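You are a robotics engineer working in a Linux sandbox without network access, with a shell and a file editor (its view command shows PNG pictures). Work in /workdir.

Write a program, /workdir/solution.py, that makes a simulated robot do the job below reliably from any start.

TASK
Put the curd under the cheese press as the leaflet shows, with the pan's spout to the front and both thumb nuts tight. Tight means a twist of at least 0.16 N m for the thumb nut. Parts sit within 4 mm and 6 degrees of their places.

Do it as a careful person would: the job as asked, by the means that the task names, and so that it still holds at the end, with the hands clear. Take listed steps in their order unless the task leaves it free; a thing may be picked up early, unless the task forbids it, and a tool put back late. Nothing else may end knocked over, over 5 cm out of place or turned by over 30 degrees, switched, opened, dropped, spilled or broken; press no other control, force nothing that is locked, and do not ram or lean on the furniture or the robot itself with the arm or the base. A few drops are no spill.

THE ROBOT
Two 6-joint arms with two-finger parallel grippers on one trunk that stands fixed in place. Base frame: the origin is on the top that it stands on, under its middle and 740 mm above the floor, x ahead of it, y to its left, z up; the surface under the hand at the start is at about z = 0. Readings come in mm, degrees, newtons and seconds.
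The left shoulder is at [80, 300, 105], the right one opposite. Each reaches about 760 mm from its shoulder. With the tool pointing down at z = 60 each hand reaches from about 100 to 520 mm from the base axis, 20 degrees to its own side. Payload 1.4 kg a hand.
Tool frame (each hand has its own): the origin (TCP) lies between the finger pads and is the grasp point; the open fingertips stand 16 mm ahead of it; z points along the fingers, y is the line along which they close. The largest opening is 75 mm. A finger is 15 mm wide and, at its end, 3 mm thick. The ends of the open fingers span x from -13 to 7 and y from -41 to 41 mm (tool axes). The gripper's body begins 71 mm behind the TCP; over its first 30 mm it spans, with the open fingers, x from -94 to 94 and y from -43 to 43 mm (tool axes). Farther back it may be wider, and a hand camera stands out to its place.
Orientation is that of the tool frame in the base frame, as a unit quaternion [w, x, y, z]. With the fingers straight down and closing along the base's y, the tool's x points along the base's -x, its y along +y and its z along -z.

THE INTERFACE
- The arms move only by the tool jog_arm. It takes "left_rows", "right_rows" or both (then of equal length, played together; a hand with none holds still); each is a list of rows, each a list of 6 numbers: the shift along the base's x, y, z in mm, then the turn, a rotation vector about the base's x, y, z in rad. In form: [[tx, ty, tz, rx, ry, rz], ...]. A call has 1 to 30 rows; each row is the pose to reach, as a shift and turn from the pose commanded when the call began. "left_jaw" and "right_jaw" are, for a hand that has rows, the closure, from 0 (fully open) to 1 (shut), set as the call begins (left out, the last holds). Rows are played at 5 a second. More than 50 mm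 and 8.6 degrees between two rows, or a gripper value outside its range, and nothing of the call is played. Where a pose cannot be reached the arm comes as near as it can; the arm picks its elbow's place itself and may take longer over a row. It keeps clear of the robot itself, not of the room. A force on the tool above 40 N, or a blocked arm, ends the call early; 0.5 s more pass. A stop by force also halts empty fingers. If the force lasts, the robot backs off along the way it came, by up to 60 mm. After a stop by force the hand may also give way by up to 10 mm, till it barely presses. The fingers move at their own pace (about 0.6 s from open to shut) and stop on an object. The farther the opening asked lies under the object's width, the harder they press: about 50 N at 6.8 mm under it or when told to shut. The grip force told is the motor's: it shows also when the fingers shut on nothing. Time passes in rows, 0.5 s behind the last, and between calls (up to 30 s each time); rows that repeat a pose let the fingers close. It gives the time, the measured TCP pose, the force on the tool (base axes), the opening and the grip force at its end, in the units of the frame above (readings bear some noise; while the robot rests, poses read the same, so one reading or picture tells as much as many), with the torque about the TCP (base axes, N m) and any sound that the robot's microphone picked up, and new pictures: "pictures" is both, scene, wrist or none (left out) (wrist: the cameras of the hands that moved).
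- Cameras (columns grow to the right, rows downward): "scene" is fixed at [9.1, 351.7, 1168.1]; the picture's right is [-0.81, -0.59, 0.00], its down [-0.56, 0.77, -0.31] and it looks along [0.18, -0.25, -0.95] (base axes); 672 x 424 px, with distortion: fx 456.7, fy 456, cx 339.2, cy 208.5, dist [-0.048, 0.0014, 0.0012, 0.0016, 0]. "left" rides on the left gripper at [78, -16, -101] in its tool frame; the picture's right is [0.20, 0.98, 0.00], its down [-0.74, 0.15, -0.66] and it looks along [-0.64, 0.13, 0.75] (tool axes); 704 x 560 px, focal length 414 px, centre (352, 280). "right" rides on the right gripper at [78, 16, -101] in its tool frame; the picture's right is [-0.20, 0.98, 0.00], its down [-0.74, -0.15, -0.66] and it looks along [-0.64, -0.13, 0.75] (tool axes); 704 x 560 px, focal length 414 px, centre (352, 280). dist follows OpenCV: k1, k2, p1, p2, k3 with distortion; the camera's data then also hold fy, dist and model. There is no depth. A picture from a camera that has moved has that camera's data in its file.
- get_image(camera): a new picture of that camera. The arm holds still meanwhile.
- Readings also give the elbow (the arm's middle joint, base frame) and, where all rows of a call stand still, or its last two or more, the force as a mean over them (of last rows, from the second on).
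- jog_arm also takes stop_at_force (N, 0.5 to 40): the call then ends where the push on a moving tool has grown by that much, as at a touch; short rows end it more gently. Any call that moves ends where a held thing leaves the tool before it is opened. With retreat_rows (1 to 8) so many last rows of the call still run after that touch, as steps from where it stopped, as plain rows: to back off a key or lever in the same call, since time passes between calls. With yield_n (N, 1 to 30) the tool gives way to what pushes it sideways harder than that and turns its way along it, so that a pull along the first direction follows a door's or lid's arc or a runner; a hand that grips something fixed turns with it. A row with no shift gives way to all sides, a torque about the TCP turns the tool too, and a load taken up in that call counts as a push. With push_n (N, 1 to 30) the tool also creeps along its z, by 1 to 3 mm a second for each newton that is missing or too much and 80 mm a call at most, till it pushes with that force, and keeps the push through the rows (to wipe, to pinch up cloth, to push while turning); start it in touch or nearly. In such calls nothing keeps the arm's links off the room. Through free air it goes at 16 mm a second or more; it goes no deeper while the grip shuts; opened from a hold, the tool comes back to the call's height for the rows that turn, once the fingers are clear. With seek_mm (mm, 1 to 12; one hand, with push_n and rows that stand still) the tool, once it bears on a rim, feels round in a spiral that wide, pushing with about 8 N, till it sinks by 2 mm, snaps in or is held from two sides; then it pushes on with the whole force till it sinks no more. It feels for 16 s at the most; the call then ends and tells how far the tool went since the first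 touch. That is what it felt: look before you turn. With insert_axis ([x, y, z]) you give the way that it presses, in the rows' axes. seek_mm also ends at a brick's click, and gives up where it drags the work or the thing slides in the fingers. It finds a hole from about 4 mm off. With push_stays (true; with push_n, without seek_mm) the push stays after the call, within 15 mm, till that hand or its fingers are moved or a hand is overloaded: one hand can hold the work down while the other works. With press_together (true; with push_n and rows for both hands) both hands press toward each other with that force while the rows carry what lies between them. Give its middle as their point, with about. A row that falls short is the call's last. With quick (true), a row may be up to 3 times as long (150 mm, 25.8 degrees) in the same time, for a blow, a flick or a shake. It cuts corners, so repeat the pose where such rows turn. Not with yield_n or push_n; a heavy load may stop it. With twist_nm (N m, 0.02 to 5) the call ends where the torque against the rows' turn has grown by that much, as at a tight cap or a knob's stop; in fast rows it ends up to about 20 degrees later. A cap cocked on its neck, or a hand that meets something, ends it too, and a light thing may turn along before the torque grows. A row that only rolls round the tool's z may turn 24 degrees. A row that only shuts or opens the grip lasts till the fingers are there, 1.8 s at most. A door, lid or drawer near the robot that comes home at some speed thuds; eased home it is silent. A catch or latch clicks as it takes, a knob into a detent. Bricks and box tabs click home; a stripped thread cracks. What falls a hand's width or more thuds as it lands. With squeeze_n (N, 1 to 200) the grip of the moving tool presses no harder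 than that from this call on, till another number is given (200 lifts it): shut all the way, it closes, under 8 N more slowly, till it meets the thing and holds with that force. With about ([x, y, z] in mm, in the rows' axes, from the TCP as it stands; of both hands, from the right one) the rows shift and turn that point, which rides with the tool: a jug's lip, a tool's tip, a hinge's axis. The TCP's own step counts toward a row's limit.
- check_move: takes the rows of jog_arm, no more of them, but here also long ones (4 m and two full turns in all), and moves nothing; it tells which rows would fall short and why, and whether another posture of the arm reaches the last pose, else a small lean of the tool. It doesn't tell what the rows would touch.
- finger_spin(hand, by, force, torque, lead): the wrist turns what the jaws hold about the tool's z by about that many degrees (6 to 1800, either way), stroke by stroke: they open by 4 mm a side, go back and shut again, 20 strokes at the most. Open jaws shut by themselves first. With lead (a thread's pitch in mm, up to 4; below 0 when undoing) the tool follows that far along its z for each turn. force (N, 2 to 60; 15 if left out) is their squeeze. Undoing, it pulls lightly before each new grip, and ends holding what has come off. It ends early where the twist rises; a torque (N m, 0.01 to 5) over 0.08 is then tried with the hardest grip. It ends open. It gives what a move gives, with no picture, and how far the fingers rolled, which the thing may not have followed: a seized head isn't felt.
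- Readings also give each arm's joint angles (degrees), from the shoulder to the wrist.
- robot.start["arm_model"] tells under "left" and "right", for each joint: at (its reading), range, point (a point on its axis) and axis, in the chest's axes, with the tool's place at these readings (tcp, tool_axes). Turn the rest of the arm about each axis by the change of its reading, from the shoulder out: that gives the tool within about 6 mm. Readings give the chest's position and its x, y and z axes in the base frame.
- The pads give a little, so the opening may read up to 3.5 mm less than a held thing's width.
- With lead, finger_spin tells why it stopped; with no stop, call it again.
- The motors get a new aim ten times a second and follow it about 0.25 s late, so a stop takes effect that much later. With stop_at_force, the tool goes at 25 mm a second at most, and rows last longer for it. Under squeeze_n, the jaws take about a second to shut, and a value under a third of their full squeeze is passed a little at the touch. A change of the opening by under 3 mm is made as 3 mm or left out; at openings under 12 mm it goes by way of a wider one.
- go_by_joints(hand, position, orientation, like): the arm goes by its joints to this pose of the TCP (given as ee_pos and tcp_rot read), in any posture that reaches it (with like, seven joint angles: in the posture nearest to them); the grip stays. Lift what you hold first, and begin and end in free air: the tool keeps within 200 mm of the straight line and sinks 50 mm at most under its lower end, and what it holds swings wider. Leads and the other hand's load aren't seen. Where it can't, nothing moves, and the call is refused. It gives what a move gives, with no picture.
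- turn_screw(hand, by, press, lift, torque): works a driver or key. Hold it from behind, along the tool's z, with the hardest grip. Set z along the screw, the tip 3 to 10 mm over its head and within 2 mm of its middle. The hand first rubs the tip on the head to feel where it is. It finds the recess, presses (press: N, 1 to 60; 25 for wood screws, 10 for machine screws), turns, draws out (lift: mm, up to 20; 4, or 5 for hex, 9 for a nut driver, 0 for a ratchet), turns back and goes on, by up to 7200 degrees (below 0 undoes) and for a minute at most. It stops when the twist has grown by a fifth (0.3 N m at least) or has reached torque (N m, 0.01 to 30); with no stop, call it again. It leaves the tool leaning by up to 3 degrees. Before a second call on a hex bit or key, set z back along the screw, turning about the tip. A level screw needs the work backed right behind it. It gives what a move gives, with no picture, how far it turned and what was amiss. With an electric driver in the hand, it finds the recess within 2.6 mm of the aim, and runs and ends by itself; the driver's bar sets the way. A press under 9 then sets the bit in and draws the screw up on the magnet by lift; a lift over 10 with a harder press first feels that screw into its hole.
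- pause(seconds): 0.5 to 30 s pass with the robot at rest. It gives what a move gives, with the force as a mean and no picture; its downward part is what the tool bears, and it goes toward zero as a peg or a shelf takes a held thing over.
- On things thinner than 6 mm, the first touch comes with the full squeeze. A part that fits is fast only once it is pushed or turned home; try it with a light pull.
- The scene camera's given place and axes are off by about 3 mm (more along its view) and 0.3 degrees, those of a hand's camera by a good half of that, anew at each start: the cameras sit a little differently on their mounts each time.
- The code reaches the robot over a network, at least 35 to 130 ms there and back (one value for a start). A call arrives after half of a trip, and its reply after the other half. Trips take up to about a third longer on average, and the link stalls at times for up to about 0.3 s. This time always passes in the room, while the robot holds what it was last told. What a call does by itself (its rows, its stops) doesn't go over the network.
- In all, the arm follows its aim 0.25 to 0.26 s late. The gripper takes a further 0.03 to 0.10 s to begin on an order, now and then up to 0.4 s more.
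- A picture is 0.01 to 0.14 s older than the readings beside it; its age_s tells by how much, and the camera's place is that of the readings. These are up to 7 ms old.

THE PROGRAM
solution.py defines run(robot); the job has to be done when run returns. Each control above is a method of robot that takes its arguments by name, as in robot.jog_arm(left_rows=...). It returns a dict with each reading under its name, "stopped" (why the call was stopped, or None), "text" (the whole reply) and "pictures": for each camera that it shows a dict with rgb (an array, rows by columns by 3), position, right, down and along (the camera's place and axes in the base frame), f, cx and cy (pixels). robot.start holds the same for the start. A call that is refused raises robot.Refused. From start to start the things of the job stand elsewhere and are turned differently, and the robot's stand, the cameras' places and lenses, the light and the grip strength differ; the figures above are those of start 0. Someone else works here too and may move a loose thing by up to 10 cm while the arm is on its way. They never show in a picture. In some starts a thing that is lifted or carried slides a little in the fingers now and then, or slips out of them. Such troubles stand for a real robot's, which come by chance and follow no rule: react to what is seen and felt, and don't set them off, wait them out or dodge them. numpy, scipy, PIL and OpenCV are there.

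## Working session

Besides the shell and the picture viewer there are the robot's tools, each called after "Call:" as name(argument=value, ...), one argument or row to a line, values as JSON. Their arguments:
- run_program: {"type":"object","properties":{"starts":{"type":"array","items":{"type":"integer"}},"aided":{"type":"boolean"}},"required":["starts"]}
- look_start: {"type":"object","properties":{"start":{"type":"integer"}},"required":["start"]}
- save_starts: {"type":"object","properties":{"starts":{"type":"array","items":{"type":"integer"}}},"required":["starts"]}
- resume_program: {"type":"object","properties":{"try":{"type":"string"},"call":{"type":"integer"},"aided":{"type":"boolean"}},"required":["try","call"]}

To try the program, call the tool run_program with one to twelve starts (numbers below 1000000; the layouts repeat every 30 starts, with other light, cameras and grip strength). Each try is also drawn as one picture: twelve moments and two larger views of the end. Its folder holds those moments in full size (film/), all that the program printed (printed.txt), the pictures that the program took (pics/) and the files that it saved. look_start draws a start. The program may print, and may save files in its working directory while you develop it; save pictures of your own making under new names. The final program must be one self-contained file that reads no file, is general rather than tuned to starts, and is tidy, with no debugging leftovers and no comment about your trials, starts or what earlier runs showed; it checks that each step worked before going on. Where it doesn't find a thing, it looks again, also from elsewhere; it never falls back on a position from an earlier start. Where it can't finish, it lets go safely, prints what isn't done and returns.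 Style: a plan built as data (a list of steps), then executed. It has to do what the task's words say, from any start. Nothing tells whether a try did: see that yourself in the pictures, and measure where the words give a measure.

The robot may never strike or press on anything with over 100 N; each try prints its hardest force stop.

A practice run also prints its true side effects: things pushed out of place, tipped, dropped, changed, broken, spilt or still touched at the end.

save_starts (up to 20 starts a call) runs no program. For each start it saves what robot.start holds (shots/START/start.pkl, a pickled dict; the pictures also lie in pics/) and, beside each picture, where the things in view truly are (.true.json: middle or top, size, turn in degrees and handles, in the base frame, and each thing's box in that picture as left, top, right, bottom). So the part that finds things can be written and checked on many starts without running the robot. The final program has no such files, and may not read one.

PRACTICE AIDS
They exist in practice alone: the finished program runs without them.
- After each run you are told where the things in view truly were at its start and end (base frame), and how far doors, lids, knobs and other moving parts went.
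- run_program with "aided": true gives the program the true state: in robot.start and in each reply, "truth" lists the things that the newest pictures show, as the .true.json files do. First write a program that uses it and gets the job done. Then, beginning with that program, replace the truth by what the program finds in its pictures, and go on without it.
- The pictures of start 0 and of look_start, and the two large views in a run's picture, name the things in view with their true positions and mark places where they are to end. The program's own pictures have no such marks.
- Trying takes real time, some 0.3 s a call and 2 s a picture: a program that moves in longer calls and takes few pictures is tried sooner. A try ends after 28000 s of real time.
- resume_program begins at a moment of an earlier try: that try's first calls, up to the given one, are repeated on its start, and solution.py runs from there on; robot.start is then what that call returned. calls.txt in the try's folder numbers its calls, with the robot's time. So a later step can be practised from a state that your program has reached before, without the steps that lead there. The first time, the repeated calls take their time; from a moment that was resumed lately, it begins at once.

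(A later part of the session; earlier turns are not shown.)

```bash
cd /workdir/dev; cat src/f_cell.py src/g_watch.py
```

```text
# ---------------------------------------------------------------- moving and looking

ROW_MM, ROW_TURN, MAX_ROWS = 40.0, 7.5 * DEG, 30
TRAVEL_GAP, ARM_GAP = 20.0, 22.0
MAX_TIP, MAX_TRIM = 18 * DEG, np.repeat([12, 2 * DEG], 3)
BOUNDS = np.array([760, 740])
OUT_OF_REACH = "it came as near as it can"
REST = np.array([-35, -20, 85, 84, 55, 100]) * DEG


def joint_line(a, b, step=15.0):
    return np.linspace(a, b, int(joint_distance(a, b) / step) + 2)


def eased(poses, pace):
    """Rows of poses along a path, starting and ending gently, cut into calls."""
    steps = step_between(poses[:-1], poses[1:])
    cost = np.maximum(norm(steps[:, :3], axis=1) / ROW_MM, norm(steps[:, 3:], axis=1) / ROW_TURN) / pace
    along = np.r_[0, np.cumsum(cost + 1e-6)]
    bounds = np.linspace(0, along[-1], int(along[-1] / (MAX_ROWS - 7)) + 2)
    for first, last in zip(bounds, bounds[1:]):
        speeds = np.r_[0.4, np.ones(int(last - first)), 0.6, 0.25, 0.08] if last - first > 0.3 else np.ones(1)
        marks = np.interp(first + (last - first) * np.cumsum(speeds) / speeds.sum(), along, np.arange(len(along)))
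        index = np.minimum(marks.astype(int), len(steps) - 1)
        rows = [stepped(poses[i], steps[i] * (mark - i)) for i, mark in zip(index, marks)]
        yield np.array(rows + rows[-1:])


class Cell:
    """The robot and the things around it: safe moves and pictures."""

    def __init__(self, robot):
        self.robot, self.pictures = robot, dict(robot.start["pictures"])
        self.arms = [Arm(hand) for hand in SIDES]
        self.things = []
        for arm in self.arms:
            arm.read(robot.start)
            arm.aim = arm.reading

    def other(self, arm):
        return self.arms[arm is self.arms[0]]

    def call(self, control, **arguments):
        try:
            reply = getattr(self.robot, control)(**arguments)
        except self.robot.Refused as refusal:
            raise Trouble(f"a move was refused: {refusal}") from refusal
        for arm in self.arms:
            arm.read(reply)
        return reply

    def play(self, arm, poses, jaw=None, **options):
        """Play rows of read poses. Returns why the call was stopped, or None."""
        if jaw is not None:
            options[arm.hand + "_jaw"] = float(np.clip(1 - jaw / MAX_OPENING, 0, 1))
            arm.spread_to = jaw or arm.spread_to
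        options[arm.hand + "_rows"] = step_between(arm.aim, poses).round(5).tolist()
        reply = self.call("jog_arm", **options)
        stopped = reply["stopped"]
        if "out of reach" in reply["text"]:
            print("   OOR", [l[-110:] for l in reply["text"].split("\n") if "out of reach" in l], self.robot.n)  #dbg
            stopped = OUT_OF_REACH
            arm.stalls.append((arm.q, 40))
        arm.aim = arm.reading if stopped else poses[-1]
        if arm.load and arm.opening < arm.held_at / 2:
            lost = arm.drop()
            print("   LOST", state_of(lost.pose), reply["text"].split("\n")[0], self.robot.n)  #dbg
            lost.pose = AWAY
            raise Trouble(f"the {lost.kind} has slipped out of the fingers")
        return stopped

    @staticmethod
    def aims(arm, joints):
        if np.any(arm.room(joints) < -5 * DEG):
            raise Trouble(f"the way is out of the {arm.hand} arm's reach")
        return arm.command(limited(joints))

    def follow(self, arm, aims, pace, **options):
        for rows in eased(np.concatenate([arm.aim[None], aims]), pace):
            stopped = self.play(arm, rows, **options)
            if stopped:
                raise Trouble(f"the {arm.hand} arm was stopped: {stopped}")

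    def glide(self, arm, pose, pace=0.5, **options):
        """Move the aim straight to where it should bring the tool to a true pose."""
        self.follow(arm, self.aims(arm, arm.joints_for(pose))[None], pace, **options)

    def settle(self, arm, pose, within=0.7, tries=5):
        """Bring the tool itself to a true pose in free air, trimming the aim against joint friction."""
        self.glide(arm, pose)
        for _ in range(tries):
            miss = step_between(arm.tool, pose)
            if norm(miss * [1, 1, 0.5, 40, 40, 60]) < within:
                break
            arm.trim = (arm.trim + 0.7 * miss).clip(-MAX_TRIM, MAX_TRIM)
            self.glide(arm, pose)

    def jaw(self, arm, opening, **options):
        self.play(arm, np.array([arm.aim] * 4), jaw=opening, **options)

    def look(self, arm=None):
        """A new picture from a hand's camera, or else from the scene camera."""
        name = arm.hand if arm else "scene"
        self.pictures[name] = self.robot.get_image(camera=name)["pictures"][name]
        return View(self.pictures[name], arm, self.blockers(arm))

    def blockers(self, arm):
        covers = [a.cover() for a in self.arms if a is not arm]
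        return np.vstack(covers + [FIXTURE_BALLS, PLATE_BALLS] + (arm.balls(arm.q, arm.opening)[3:] if arm else []))

    def clearance(self, arm, joints, opening=None, skip=(), tips=0):
        """For each row of joint angles, the least gap between the arm, with its load, and the rest.

        With `tips`, the load is left out and the finger tips count as that much farther away.
        """
        hand, wrist, fore, upper = arm.balls(joints, arm.opening if opening is None else opening)
        hand[:, :TIP_BALLS, 3] -= tips
        if arm.load and not tips:
            points = moved(arm.tool_at(joints) @ arm.load.pose, arm.load.body)
            hand = np.concatenate([hand, np.pad(points, ((0, 0), (0, 0), (0, 1)))], 1)
        outer = np.concatenate([hand, wrist, fore], 1)
        every = np.concatenate([outer, upper], 1)
        mirrored = np.where(hand[..., 1:2] < 0, [1, -1, 1], 1)
        gaps = [(every[..., 2] - every[..., 3]).min(1), (BOUNDS - abs(every[..., :2])).min((1, 2)),
                ball_gap(outer, FIXTURE_BALLS), ball_gap(hand, upper) + 6,
                (PLATE_SPACE.distance(hand[..., :3] * mirrored) - hand[..., 3]).min(1),
                ball_gap(every, self.other(arm).cover()) - ARM_GAP]
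        gaps += [(thing.distance(outer[..., :3]) - outer[..., 3]).min(1)
                 for thing in self.things if thing is not arm.load and thing not in skip]
        return np.min(gaps, axis=0)

    def route(self, arm, goal):
        """Corners of a path of joint angles that keeps clear and tips the load but little."""
        ends = np.array([arm.q, goal])
        end_gaps = self.clearance(arm, ends) - 3

        def lack(joints, gap):
            need = (end_gaps + 0.1 * joint_distance(joints[:, None], ends)).min(1).clip(None, gap)
            lacking = need - self.clearance(arm, joints)
            if arm.load:
                leans = np.arccos((arm.tool_at(joints) @ arm.load.pose)[:, 2, 2].clip(-1, 1))
                lacking = np.maximum(lacking, 100 * (leans - lean_of(arm.load.world) - MAX_TIP))
            return lacking

        if lack(joint_line(*ends), TRAVEL_GAP).max() <= 0:
            return ends
        for scatter, gap in ((0.7, TRAVEL_GAP), (1.3, TRAVEL_GAP), (0.7, 14), (1.3, 14), (2.0, 10), (0.8, 8)):
            nodes = self.waypoints(arm, ends, scatter)
            nodes = np.vstack([ends, nodes[lack(nodes, gap) <= 0]])
            lengths = joint_distance(nodes[:, None], nodes) + 1e-6
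            costs = lengths + 30 + lengths ** 2 / 2000
            for _ in range(100):
                totals, before = dijkstra(costs, indices=1, return_predecessors=True)
                if np.isinf(totals[0]):
                    break
                path = [0]
                while path[-1] != 1:
                    path.append(before[path[-1]])
                lines = [joint_line(nodes[a], nodes[b]) for a, b in zip(path, path[1:])]
                lacks = np.split(lack(np.vstack(lines), gap), np.cumsum([len(line) for line in lines]))
                if np.concatenate(lacks).max() <= 0:
                    return nodes[path]
                for line, lacking in zip(lines, lacks):
                    if lacking.max() > 0:
                        away = joint_distance(nodes, line[lacking.argmax()]) ** 2
                        along = ((away[:, None] - away + lengths ** 2) / (2 * lengths)).clip(0, lengths)
                        passing = away[:, None] - along * (away[:, None] - away + lengths ** 2) / lengths + along ** 2
                        costs[passing < (5 + 1.5 * lacking.max()) ** 2] = np.inf
        raise Trouble(f"no clear way for the {arm.hand} arm")

    @staticmethod
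    def waypoints(arm, ends, scatter, count=200):
        """Postures straight away from both ends, and others about the way between them, mostly higher."""
        tools = arm.tool_at(ends)[:, None]
        exits = [shift(x, 0, z) @ tools for x in (-150, -100, -50, 0, 70, 140) for z in (0, 30, 70, 120) if x or z]
        exits = arm.joints_for(np.concatenate(exits + [tools @ shift(z=-np.array([40, 90]))], 1)).reshape(-1, 6)
        joints = ends[0] + (ends[1] - ends[0]) * RNG.uniform(-0.3, 1.3, (6 * count, 1)).clip(0, 1)
        noise = RNG.normal(size=joints.shape) * scatter * RNG.uniform(0.2, 1, (len(joints), 1))
        if arm.load and not arm.load.fallen:
            poses = arm.tool_at(joints) @ arm.load.pose
            places = poses[:, :3, 3] + noise[:, :3] * [80, 80, 60] + [0, 0, 50]
            poses = upright(np.c_[places, np.arctan2(poses[:, 1, 0], poses[:, 0, 0]) + noise[:, 3] * 0.5])
            joints = arm.joints_for(poses @ inv(arm.load.pose))
        else:
            joints = joints + (noise * [20, 15, 15, 20, 15, 25] + [0, -12, 0, 0, 0, 0]) * DEG
        joints = np.vstack([exits, joints])
        joints[:, 3] = joints[:, 3].clip(None, JOINT_RANGE[3, 1] - 3 * DEG)
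        return joints[arm.room(joints) > 2 * DEG][:len(exits) + count]

    def travel(self, arm, goal, jaw=None):
        """Go through free air to these joint angles, the slower the less room there is."""
        corners = self.route(arm, limited(goal))
        arm.fix, arm.trim = np.eye(4), np.zeros(6)
        if not arm.load:
            arm.aim = arm.reading
        for a, b in zip(corners, corners[1:]):
            line = joint_line(a, b)
            pace = np.clip(self.clearance(arm, line).min() / 40, 0.3, 0.7 if arm.load else 1.0)
            self.follow(arm, self.aims(arm, line[1:]), pace, jaw=jaw)

    def park(self, arm):
        if joint_distance(arm.q, REST) > 40:
            self.travel(arm, REST)


# ---------------------------------------------------------------- knowing where things are

RAISED = np.array([0, -10, 75, 75, 90, 0]) * DEG
OVERHEAD = np.array([(swing, -20, 85, 84, 55, 100) for swing in (-105, -77, -49, -20, 8, 37)]) * DEG
SLANTED = np.array([(48, -20, 86, 85, 90, 0), (80, -25, 95, 84, 125, -90)]) * DEG
ELSEWHERE = np.array([-14, 25, -15, -10, 0, 0]) * DEG
LOOSE_KINDS = ("mould", "bar", "follower", "pan", "nut", "nut", "spring", "spring")
GOOD_SCORE, PRESS_SCORE, LEAST_SCORE = 0.4, 0.3, 0.1
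GOOD_SHARE, SOME_SHARE, CLEAR_LEAD = 0.75, 0.6, 0.1
ON_TABLE = spread((5, 5, 0.7), (0.3, 0.3, 2.5))
PROPPED = spread(6, (7, 7, 4))
VIEW_DOUBT, MOUNTED_DOUBT = spread(0.8, 0.1), spread((0.6, 0.6, 0.3), 0.25)


def leanings(kind):
    """The ways of resting on something low, or half on it."""
    if kind in SMALL:
        return shift(z=4) @ stances(kind)
    headings, level = turn(2, np.arange(0, 360, 60) * DEG), stances(kind, [0])
    poses = (headings @ turn(1, 18 * DEG) @ inv(headings) @ level[:, None]).reshape(-1, 4, 4)
    points = moved(poses, body_of(kind))
    poses = shift(*-points.mean(1)[:, :2].T, -points[..., 2].min(1)) @ poses
    return np.vstack([shift(z=7) @ level, shift(z=20) @ level, poses])


class Watcher(Cell):
    """Finds and measures the things."""

    def __init__(self, robot):
        super().__init__(robot)
        self.press = self.calibration = None

    def sweep(self, postures):
        views = []
        for arm in self.arms:
            self.park(self.other(arm))
            for posture in postures:
                self.travel(arm, posture, jaw=None if arm.load else 0)
                views.append(self.look(arm))
            self.park(arm)
        return views + [self.look()]

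    def survey(self):
        """Look the table over from above, calibrate the arms on the press and find every part."""
        for arm in self.arms:
            self.travel(arm, RAISED, jaw=0)
        views = []
        for postures in (np.vstack([OVERHEAD, SLANTED]), OVERHEAD + ELSEWHERE):
            views += self.sweep(postures)
            places = [pose for score, pose in candidates(views, "press") if score > PRESS_SCORE]
            if any(self.calibrate(views, pose) for pose in places):
                self.things = [self.press] + [Thing(kind, AWAY) for kind in ("leaflet",) + LOOSE_KINDS]
                self.locate(self.things[1:], views)
                return
        raise Trouble("the press was not found")

    def calibrate(self, views, pose):
        """Measure the press, taken to stand near a pose. Returns whether both hands saw it well."""
        self.press = Thing("press", pose)
        self.calibration = Calibration(self.arms, self.press)
        slab = moved(pose, self.press.solids[0].fill(20))
        shown = {view: view.sees(slab, []).mean() for view in views if view.arm}
        for view in sorted(shown, key=shown.get, reverse=True):
            if shown[view] > 0.4:
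                self.calibration.sight(view)
        return min(map(len, self.calibration.sightings.values())) >= 2

    def rescan(self, postures=OVERHEAD):
        """Find anew whatever is not mounted."""
        if self.things:
            self.locate([t for t in self.things[2:] if not t.place and t.world[2, 3] < DECK - 4], self.sweep(postures))

    def shapes(self, level):
        """The known solids as points; for a search on the press, without its own low ones."""
        shapes = [(thing is self.press or thing.place, moved(thing.world, solid.fill(30)))
                  for thing in self.things if thing.pose is not AWAY for solid in thing.solids]
        return [points for fixed, points in shapes if not fixed or points[:, 2].max() > 1.5 * level]

    def locate(self, things, views):
        """Find these things on the table or else on the press; those that do not show are AWAY."""
        for thing in things:
            thing.pose = AWAY
        slim(self, views)  #dbg
        for level in (0, DECK):
            for thing in things:
                if thing.pose is AWAY:
                    self.seek(thing, views, level)

    def seek(self, thing, views, level):
        """Try the likeliest places at a level: the thing standing there, then fallen over or propped up."""
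        close = [view for view in views if view.arm]
        for score, pose in candidates(views, thing.kind, self.shapes(level), level):
            fits = []
            for thing.pose in pose @ stances(thing.kind, [0]):
                fits.append((self.outlined(close, thing, ON_TABLE), thing.pose))
            share, thing.pose = max(fits, key=lambda pair: pair[0])
            print("   found", thing.kind, level, round(float(score), 2), round(share, 2), state_of(thing.pose))  #dbg
            if score > LEAST_SCORE and share + CLEAR_LEAD < 1 and thing.kind in LOOSE_KINDS:
                best = sorted(close, key=lambda view: -self.sight_of(view, thing))[:4]
                if self.lies_otherwise(best, thing, VIEW_DOUBT, self.outlined(best, thing, ON_TABLE)):
                    share = self.outlined(close, thing, ON_TABLE)
                    print("   leans", thing.kind, round(share, 2), state_of(thing.pose), round(lean_of(thing.pose) / DEG))  #dbg
            if share > GOOD_SHARE or score > GOOD_SCORE and not level or score > LEAST_SCORE and share > SOME_SHARE:
                return
        thing.pose = AWAY

    def sight_of(self, view, thing):
        """How well a picture shows a thing: the more of it and the nearer, the better."""
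        seen = view.sees(moved(thing.world, thing.body), [t for t in self.things if t is not thing])
        return seen.mean() / norm((view.camera - thing.world)[:3, 3])

    def outlined(self, views, thing, doubt):
        """Fit a thing's outline to the edges next to it. Returns the share that found one."""
        return fit(views, {thing: (thing.own_axes(doubt), thing.pose)}, [], self.things)[0][thing]

    def loose(self, kind):
        """The parts of a kind that wait to be mounted."""
        for postures in (None, np.vstack([SLANTED, OVERHEAD + ELSEWHERE])):
            if postures is not None:
                self.rescan(postures)
            parts = [t for t in self.things if t.kind == kind and not t.place and t.pose is not AWAY]
            if parts:
                return parts
        raise Trouble(f"the {kind} was not found")

    def measure(self, views, thing, doubt):
        """Refine a thing's pose within a covariance. Returns the share of its outline that was found."""
        expected, doubt = thing.pose, thing.own_axes(doubt)
        thing.pose = expected @ search(views, [thing], thing.world, doubt, self.things)
        return fit(views, {thing: (doubt, expected)}, [], self.things)[0][thing]

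    def lies_otherwise(self, views, thing, doubt, share):
        """Whether another way of resting near the thing's spot fits clearly better; if so, it is taken."""
        seen = kept = thing.pose
        points = moved(seen, thing.body)
        level = DECK * (points[:, 2].min() > DECK / 2)
        spot = upright([*points.mean(0)[:2], level, state_of(seen)[3]])
        ways = [(stances(thing.kind), ON_TABLE), (leanings(thing.kind), PROPPED)]
        for poses, leeway in ways[:2 if level or thing.kind not in SMALL else 1]:
            fits = []
            for thing.pose in spot @ poses:
                fits.append((self.measure(views, thing, doubt + leeway), thing.pose))
            best, pose = max(fits, key=lambda pair: pair[0])
            print("      stances", round(share, 2), np.sort([f[0] for f in fits])[::-1][:6], state_of(pose), round(lean_of(pose) / DEG))  #dbg
            if best > max(share, 0.5) + CLEAR_LEAD:
                share, kept = best, pose
        thing.pose = kept
        return kept is not seen

    def measure_at_press(self, views, thing, doubt):
        """The same, with the hands' poses measured against the press and what is mounted on it."""
        fixed = [self.press] + [t for t in self.things if t.place and t is not thing]
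        loose = {}
        for view in views:
            view.arm.fix = np.eye(4)
            loose[view.arm] = 3 * self.calibration.doubt(view.arm, view.q) + VIEW_DOUBT, np.eye(4)
            outlined = [t for t in fixed if t.kind != "spring"]
            view.arm.fix = inv(search([view], outlined, view.arm.tool_at(view.q), loose[view.arm][0], self.things))
        fit(views, loose, fixed, self.things, (4, 3))
        loose.update({t: (MOUNTED_DOUBT, t.pose) for t in fixed[1:]})
        loose[thing] = doubt, thing.pose
        thing.pose = thing.pose @ search(views, [thing], thing.world, doubt, self.things)
        return fit(views, loose, [self.press], self.things, (4, 3, 2))[0]

    def viewpoint(self, arm, thing, points, keep_out=None, across=None, distance=(150, 340)):
        """Joint angles from which the arm's camera sees these points of a thing well."""
        count, centre = 30000, points.mean(0)
        azimuth, roll = RNG.uniform(-np.pi, np.pi, (2, count))
        dip, away = RNG.uniform(12, 70, count) * DEG, RNG.uniform(*distance, count)
        cameras = (shift(*centre) @ turn(2, azimuth) @ turn(1, np.pi / 2 + dip) @ shift(z=-away)
                   @ turn(2, roll) @ turn(0, RNG.uniform(-22, -6, count) * DEG)
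                   @ turn(1, RNG.uniform(-18, 18, count) * DEG))
        joints = arm.joints_for(cameras @ inv(arm.lens(arm.error)))
        merit = -away / 400 - joint_distance(joints, arm.q) / 6000 - abs(dip - 35 * DEG) / 3
        if across is not None:
            merit += 0.7 * norm(np.cross(unit(centre - cameras[:, :3, 3]), across)[:, 2:], axis=1)
        reached = np.flatnonzero(arm.room(joints) > 4 * DEG)
        order = []
        for batch in np.array_split(reached[np.argsort(-merit[reached])], len(reached) // 150 + 1):
            if len(batch) and len(order) < 60:
                clear = self.clearance(arm, joints[batch]) > TRAVEL_GAP + 5
                if keep_out is not None:
                    balls = np.concatenate(arm.balls(joints[batch], 0), 1)
                    clear &= ball_gap(balls, keep_out) > 2 * TRAVEL_GAP + ARM_GAP
                order += list(batch[clear])
        order = order[:80]
        if not order:
            return None
        picture, blockers = self.pictures[arm.hand], self.blockers(arm)
        rest = [t for t in self.things if t is not thing]
        shown = [View(picture, arm, blockers, joints[k]).sees(points, rest).mean() for k in order]
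        return joints[order[np.argmax(merit[order] + 2 * np.array(shown))]]
```

```bash
cd /workdir/dev; cat src/h_work.py
```

```text
# ---------------------------------------------------------------- picking up and setting down

PAD, FINGER_TIP = shift(z=-10), 16
SIDEWAYS = turn(1, -np.pi / 2)


def grasps(places, tilts=(-30, -20, -10, 0, 10, 20, 25, 30, 35, 40)):
    """Tool poses at places (x, y, z, yaw); the fingers close across the yaw and tilt along it, in degrees."""
    frames = upright(np.array(places) * [1, 1, 1, DEG])
    return (frames[:, None] @ tool_pointing(0, np.array(tilts) * DEG) @ PAD).reshape(-1, 4, 4)


# `share` is how much of the outline a picture has to confirm; above `top` the pads lose their hold.
Grip = namedtuple("Grip", "width opening squeeze weight share top grasps")
MOULD_WALL = [(0, s * 43.5, MOULD_RIM - 9, 0) for s in SIGNS]
PAN_WALLS = [(x, s * 62.5, 14, yaw) for s in SIGNS for x in (-22, 0, 22) for yaw in (0, 180)] + [
    (x, y, 14, s * 90) for x, y in ((56.5, -22), (56.5, 0), (56.5, 22), (-56.5, -36), (-56.5, 36)) for s in SIGNS]
GRIPS = {
    "pan": Grip(3, 14, 200, 2.7, 0.5, 21, grasps(PAN_WALLS)),
    "mould": Grip(3, 22, 200, 4.8, 0.6, MOULD_RIM, grasps(MOULD_WALL)),
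    "follower": Grip(42, 62, 200, 1.2, 0.6, BOSS_TOP, grasps([(0, 0, BOSS_TOP - 10, 0)])),
    "bar": Grip(30, 50, 200, 1.0, 0.65, BAR_HEIGHT,
                grasps([(0, -s * y, 11, s * 90) for s in SIGNS for y in (0, 18, 36, 50)])),
    "spring": Grip(18, 34, 15, 0.1, 0.45, SPRING_HEIGHT, grasps([(0, 0, 17, 0)])),
    "nut": Grip(30, 46, 200, 0.4, 0.55, NUT_HEIGHT + 1, grasps([(0, 0, 10, 0)])),
}


def by_sides(kind, places, tilts):
    return GRIPS[kind]._replace(grasps=grasps(places, tilts))


def by_faces(kind, thickness, radius, tilts, along=(0,)):
    places = [(thickness / 2, y, radius, s * 90) for s in SIGNS for y in along]
    return GRIPS[kind]._replace(width=thickness, opening=thickness + 18, grasps=SIDEWAYS @ grasps(places, tilts))


# Grips for parts that have fallen over. A spring can go on its rod in the first; the other
# parts are turned back and set down first, a nut that is upside down in two stages.
FALLEN_GRIPS = {
    "pan": [GRIPS["pan"]],
    "mould": [by_sides("mould", MOULD_WALL, (-65, -55, -45, 45, 55, 65))],
    "follower": [by_sides("follower", [(0, 0, 36, 0)], (-95, -85, -70, 70, 85, 95)),
                 by_faces("follower", 12, 31, (-25, 0, 25))],
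    "bar": [by_faces("bar", BAR_HEIGHT, 5, (-15, 0, 15, 30), (-25, 0, 25))],
    "spring": [by_sides("spring", [(0, 0, 20, 0)], (-100, -85, -70, -60, 50, 65, 78, 88)),
               by_faces("spring", SPRING_HEIGHT, 1, (0,))],
    "nut": [by_sides("nut", [(0, 0, 4, 0)], (-135, 146, 150)),
            by_sides("nut", [(0, 0, 9.5, 0)], (-88, -75, -60, 60, 75, 88))],
}
# How far tipped, in degrees, parts may be let go; they then drop into the next lower stance.
RELEASE_TIPS = {"pan": (0,), "mould": (0, 20, 90), "follower": (0, 45, 119), "bar": (0, 42, 90),
                "spring": (0, 90), "nut": (0, 50, 101, 180)}
FAR_LOOK, NEAR_LOOK, LIFT, HOVER, BACK_OFF = 100, 35, 35, 22, 45
CLOSE_BY, IN_HAND = spread((1.5, 1.5, 0.7), (0.3, 0.3, 1)), spread(1.5, 1.5)
SLID = spread((1.5, 1.5, 7), (3.5, 3.5, 1.5))
LEAST_EASE, FAIR_EASE = -0.3, 0.12
Choice = namedtuple("Choice", "merit ease arm part grip grasp")
NO_CHOICE = Choice(-np.inf, -5.0, None, None, None, None)


def symmetries(kind):
    count = 24 if kind in ROUND else 2 if kind == "bar" else 1
    return turn(2, np.arange(count) * 2 * np.pi / count)


def releases(kind):
    """The ways of letting a part go over a spot, the upright one first: how it is held, and how it comes to rest."""
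    return [(tipped(kind, tip), tipped(kind, max(rest for rest in STANCES[kind] if rest <= tip)))
            for tip in RELEASE_TIPS[kind]]


def righting(part):
    """How a fallen part is let go to bring it one stage nearer to standing upright."""
    return [held for held, _ in releases(part.kind) if lean_of(held) < lean_of(part.pose) - 20 * DEG][-1]


class Carrier(Watcher):
    """Picks parts up, carries them and sets them down."""

    def ease(self, arm, part, pose, opening, tools, leeway=0):
        """For each list of tool poses, how comfortably the arm takes them all: 0 is barely, 1 is well.

        In the first, the fingers are around the part, which has the given pose.
        `leeway` tells for each tool pose by how many degrees a joint may fall short of it.
        """
        joints = arm.joints_for(np.stack(tools, -3))
        tips = moved(tools[0], np.array([(0, s * (opening + 3) / 2, FINGER_TIP) for s in SIGNS]))[..., 2].min(-1)
        ease = np.minimum((tips - moved(pose, part.body)[:, 2].min() + 1.5) / 3,
                          ((arm.room(joints) / DEG + leeway).min(-1) - 2) / 12).clip(None, 1)
        fine = ease > LEAST_EASE
        if fine.any():
            gaps = self.clearance(arm, limited(joints[fine]).reshape(-1, 6), opening, [part], 12)
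            ease[fine] = np.minimum(ease[fine], (gaps.reshape(fine.sum(), -1).min(1) - 8) / 14)
        return ease

    def pick_ease(self, arm, part, opening, tools):
        way = [tools @ shift(z=-back) for back in (0, NEAR_LOOK, 65, FAR_LOOK)] + [shift(z=LIFT) @ tools]
        return self.ease(arm, part, part.pose, opening, way, (0, 1, 3, 5, 2))

    def place_ease(self, arm, part, opening, tools, seat, entry):
        way = [shift(z=up) @ tools for up in (0, entry / 2, entry + HOVER)] + [tools @ shift(z=-BACK_OFF)]
        if part.kind == "nut" and entry:
            way += [seat @ shift(z=entry + 5) @ turn(2, s * 38 * DEG) @ inv(seat) @ tools for s in SIGNS]
        return self.ease(arm, part, seat, opening, way)

    def choices(self, arm, part, grip, seat, entry):
        """The ways in which an arm can take a part to a seat in one of its grips."""
        held = grip.grasps[:, None]
        turned = symmetries(part.kind) @ held
        options = turned if part.kind in ROUND else held
        if part.kind == "spring" and part.fallen:
            options = np.concatenate([options, tipped("spring", 180) @ options], 1)
        picking = self.pick_ease(arm, part, grip.opening, part.pose @ options)
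        placing = np.full((len(held), 1), -5.0)
        usable = picking.max(1) > LEAST_EASE
        placing[usable, 0] = self.place_ease(arm, part, grip.opening, seat @ turned[usable], seat, entry).max(1)
        ease, joints = np.minimum(picking, placing), arm.joints_for(part.pose @ options)
        comfort = (0.2 * (picking + placing) - 0.8 * held[..., 2, 2]
                   - 0.08 * np.nan_to_num(abs(joints[..., 5]) + 2 * abs(joints[..., 4] - np.pi / 2)))
        merit = np.where(ease > 0, ease.clip(None, 0.7) + comfort, ease - 9)
        return [Choice(merit[k], ease[k], arm, part, grip, options[k]) for k in zip(*np.nonzero(ease > LEAST_EASE))]

    def choose(self, parts, seat, entry):
        """The best arm, part and grasp for taking one of these parts to a seat."""
        choices = [choice for arm in self.arms for part in parts
                   for grip in (FALLEN_GRIPS[part.kind] if part.fallen else [GRIPS[part.kind]])
                   for choice in self.choices(arm, part, grip, seat, entry)]
        choices.sort(key=lambda choice: -choice.merit)
        return next((c for c in choices if self.permitted(c.arm, c.part.pose @ c.grasp)), NO_CHOICE)

    def permitted(self, arm, tool):
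        """Whether the robot, which keeps clear of its own body, lets the hand go down to a pose."""
        way = arm.joints_for(tool @ shift(z=np.linspace(-FAR_LOOK, 6, 12)))
        way = limited(way[np.isfinite(way).all(1)])
        if any(joint_distance(way, stall).min() < radius for stall, radius in arm.stalls):
            return False
        lead_in = np.linspace(arm.q, way[0], 8)[1:-1]
        rows = step_between(arm.aim, arm.chain(np.vstack([lead_in, way]))[4])
        for before, row in zip(rows, rows[1:]):
            if norm(row[3:] - before[3:]) > np.pi:
                row[3:] -= 2 * np.pi * unit(row[3:])
        verdict = self.robot.check_move(**{arm.hand + "_rows": rows.round(5).tolist()})["text"]
        short = [int(row) - len(lead_in) - 1 for row in re.findall(r"\d+", verdict.split("(")[0])]
        arm.stalls += [(way[row], 8) for row in short if row >= 0][:1]
        return max(short, default=-1) < 0

    def free_spots(self, part):
        """Poses on the table with room around them, the nearest to the part first."""
        spots = upright(RNG.uniform((170, -480, 0, -np.pi), (480, 480, 0, np.pi), (300, 4)))
        gaps = np.min([t.distance(moved(spots, part.body)).min(1) for t in self.things if t is not part], axis=0)
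        spots = spots[gaps > min(45, np.quantile(gaps, 0.85))]
        return spots[np.argsort(norm(spots[:, :2, 3] - part.world[:2, 3], axis=1))]

    def fetch(self, kind, seat, entry):
        """Take up a part of this kind in a grasp that suits the seat, moving it first if there is none."""
        parts = self.loose(kind)
        for _ in range(8):
            choice, stop = self.choose([p for p in parts if kind == "spring" or not p.fallen], seat, entry), None
            if choice.ease < FAIR_EASE:
                choice, stop = self.relay(parts, seat, entry, choice)
            if choice is NO_CHOICE:
                break
            if self.approach(choice):
                self.pick(choice)
                if stop is None:
                    return choice.arm
                self.set_down(choice.arm, [stop])
            self.park(choice.arm)
        raise Trouble(f"there is no way to grip the {kind}")

    def relay(self, parts, seat, entry, direct):
        """A choice that moves a part to a spot from which it is easier to take to the seat, and that spot."""
        best, first, through = max(direct.ease + 0.1, LEAST_EASE), direct, None
        for part in parts:
            spots = self.free_spots(part)[:60:1 if part.fallen else 2]
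            for held, rest in releases(part.kind):
                if lean_of(held) > part.fallen * (lean_of(part.pose) + 10 * DEG) or lean_of(held) and best > FAIR_EASE:
                    break
                for spot in spots:
                    pose, part.pose = part.pose, spot @ rest
                    goal = (spot @ righting(part), 0) if part.fallen else (seat, entry)
                    onward = self.choose([part], *goal).ease if best < 0.25 else best
                    part.pose = pose
                    if onward > best:
                        choice = self.choose([part], spot @ held, 0)
                        if min(choice.ease, onward) > best:
                            best, first, through = min(choice.ease, onward), choice, spot
        if through is not None: print("   relay", round(direct.ease, 2), round(best, 2), state_of(through))  #dbg
        return first, through

    def hand_doubt(self, arm, part):
        """The covariance of a part's pose, in the base's axes, that comes from the errors of the arm that looks."""
        over = carry_over(shift(*-part.pose[:3, 3]) @ arm.tool)
        return over @ self.calibration.doubt(arm, arm.q) @ over.T

    def approach(self, choice):
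        """Bring the open hand over a part and look. Returns whether the hand may go on down."""
        _, _, arm, part, grip, grasp = choice
        print("   pick", part.kind, arm.hand, round(choice.ease, 2), "tilt", round(np.arccos(-grasp[2, 2]) / DEG), grasp[:3, 3], state_of(part.pose), round(lean_of(part.pose) / DEG))  #dbg
        self.travel(arm, arm.joints_for(part.pose @ grasp @ shift(z=-FAR_LOOK)), jaw=grip.opening)
        expected, views, doubt = part.pose, [self.look(arm)], ON_TABLE + self.hand_doubt(arm, part)
        share = self.measure(views, part, doubt)
        debug(self, views, "confirm")  #dbg
        print("   look", round(share, 2), untwist(inv(expected) @ part.pose) / U)  #dbg
        unsure = share < (GOOD_SHARE if part.kind in SMALL else SOME_SHARE)
        if unsure and self.lies_otherwise(views, part, doubt, share):
            return False
        if share < grip.share or norm((part.pose - expected)[:3, 3]) > 18:
            part.pose = AWAY
            arm.stalls.append((arm.q, 60))
            raise Trouble(f"the {part.kind} is not where it was")
        return self.permitted(arm, part.pose @ grasp)

    def confirm(self, arm, part):
        """Measure a part from close by; it has to be where it was last seen."""
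        expected, views = part.pose, [self.look(arm)]
        share = self.measure(views, part, CLOSE_BY + self.hand_doubt(arm, part) / 4)
        debug(self, views, "confirm")  #dbg
        print("   look", round(share, 2), untwist(inv(expected) @ part.pose) / U)  #dbg
        if share < GRIPS[part.kind].share or norm((part.pose - expected)[:3, 3]) > 7:
            part.pose = expected
            raise Trouble(f"the {part.kind} is not where it was")

    def pick(self, choice):
        """Come closer look by look, grip and lift."""
        _, _, arm, part, grip, grasp = choice
        arm.way_out = arm.tool
        self.glide(arm, part.pose @ grasp @ shift(z=-NEAR_LOOK))
        self.confirm(arm, part)
        self.settle(arm, part.pose @ grasp, 1.2, 2)
        if norm(step_between(arm.tool, part.pose @ grasp)[:3]) > 7:
            arm.stalls.append((arm.q, 40))
            raise Trouble(f"the {arm.hand} hand does not get down to the {part.kind}")
        self.confirm(arm, part)
        before = arm.tool  #dbg
        self.jaw(arm, 0, squeeze_n=grip.squeeze)
        print("   grip", arm.opening, step_between(before, part.pose @ grasp) / U, arm.force)  #dbg
        if not max(1.2, grip.width - 4.5) < arm.opening < grip.width + 2.5:
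            raise Trouble(f"the grip missed the {part.kind}")
        if part.kind == "spring" and grasp[2, 2] > 0:
            part.pose = part.pose @ tipped("spring", 180)
        arm.take(part, grip.weight)
        stood = part.world
        self.glide(arm, shift(z=LIFT) @ arm.tool, 0.3)
        try:
            self.check_hold(arm)
        except Trouble:
            self.steer(arm, [shift(z=-4) @ stood], 0.2)
            self.release(arm)
            raise
        arm.way_out = None

    def measure_hold(self, arm):
        """Measure how the load lies in the fingers, where it may have slid. Returns whether it was made out."""
        part, views, fits = arm.load, [self.look(arm)], []
        expected = part.pose
        for doubt, favour in ((IN_HAND, 0.08), (SLID, 0)):
            part.pose = expected
            fits.append((self.measure(views, part, doubt) + favour, part.pose))
        share, part.pose = max(fits, key=lambda pair: pair[0])
        debug(self, views, "hold")  #dbg
        print("   hold", np.array([f[0] for f in fits]), untwist(inv(expected) @ part.pose) / U)  #dbg
        if share < GRIPS[part.kind].share:
            part.pose = expected
        return share >= GRIPS[part.kind].share

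    def check_hold(self, arm):
        part, grip = arm.load, GRIPS[arm.load.kind]
        if not self.measure_hold(arm) or (inv(part.pose) @ inv(PAD))[2, 3] > grip.top:
            raise Trouble(f"the {part.kind} has slid in the fingers")

    def best_turn(self, arm, seat, entry):
        """Of the seat's like poses, the one that the arm takes its load to best, and how easily."""
        seats = seat @ symmetries(arm.load.kind)
        tools = seats @ inv(arm.load.pose)
        ease = self.place_ease(arm, arm.load, arm.spread_to, tools, seat, entry)
        best = (ease - np.nan_to_num(joint_distance(arm.joints_for(tools), WORKING_POSTURE)) / 4000).argmax()
        return seats[best], ease[best]

    def steer(self, arm, places, pace):
        """Move the aim so that the load, if nothing held it, would pass these places."""
        self.follow(arm, self.aims(arm, arm.joints_for(np.array(places) @ inv(arm.load.pose))), pace)

    def set_down(self, arm, spots):
        """Put the load on the table, as upright as may be, at the first of these spots that the arm reaches well."""
        part = arm.load
        ways = [(*self.best_turn(arm, spot @ held, 0), spot @ rest)
                for held, rest in releases(part.kind) for spot in spots]
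        pose, ease, rest = max(ways, key=lambda way: min(way[1], 0))
        if ease < LEAST_EASE:
            raise Trouble(f"there is no room to set the {part.kind} down")
        self.travel(arm, arm.joints_for(shift(z=HOVER + 8) @ pose @ inv(part.pose)))
        self.measure_hold(arm)
        self.settle(arm, shift(z=8) @ pose @ inv(part.pose), 2, 2)
        self.steer(arm, [shift(z=-5) @ pose], 0.15)
        tell(arm, "set", pose)  #dbg
        self.release(arm)
        part.pose = stepped(rest, step_between(pose, part.pose) * [1, 1, 0, 0, 0, 1])

    def release(self, arm, way_out=None):
        """Let the load's weight off the arm, open the fingers and draw them back."""
        arm.bearing = -1.0
        self.glide(arm, arm.tool)
        arm.drop()
        arm.way_out = arm.tool @ shift(z=-BACK_OFF) if way_out is None else way_out
        self.back_out(arm)

    def back_out(self, arm):
        """Leave the work by the way noted, with open fingers unless they carry something."""
        way_out, arm.way_out = arm.way_out, None
        if not arm.load:
            self.jaw(arm, arm.spread_to, squeeze_n=200)
        self.follow(arm, self.aims(arm, limited(arm.joints_for(way_out)))[None], 0.25 if arm.load else 0.5)

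    def free_hands(self):
        """From whatever state: back out, put any load on the table and go to rest."""
        for arm in sorted(self.arms, key=lambda arm: bool(arm.load or arm.way_out is not None)):
            if arm.way_out is not None:
                self.back_out(arm)
            if arm.load:
                self.set_down(arm, self.free_spots(arm.load)[:25])
            self.park(arm)

    def stand_down(self):
        """Free the hands as well as may be."""
        for _ in range(3):
            try:
                return self.free_hands()
            except MISHAPS as trouble:
                print(f"Trouble while freeing the hands: {trouble}.")
```

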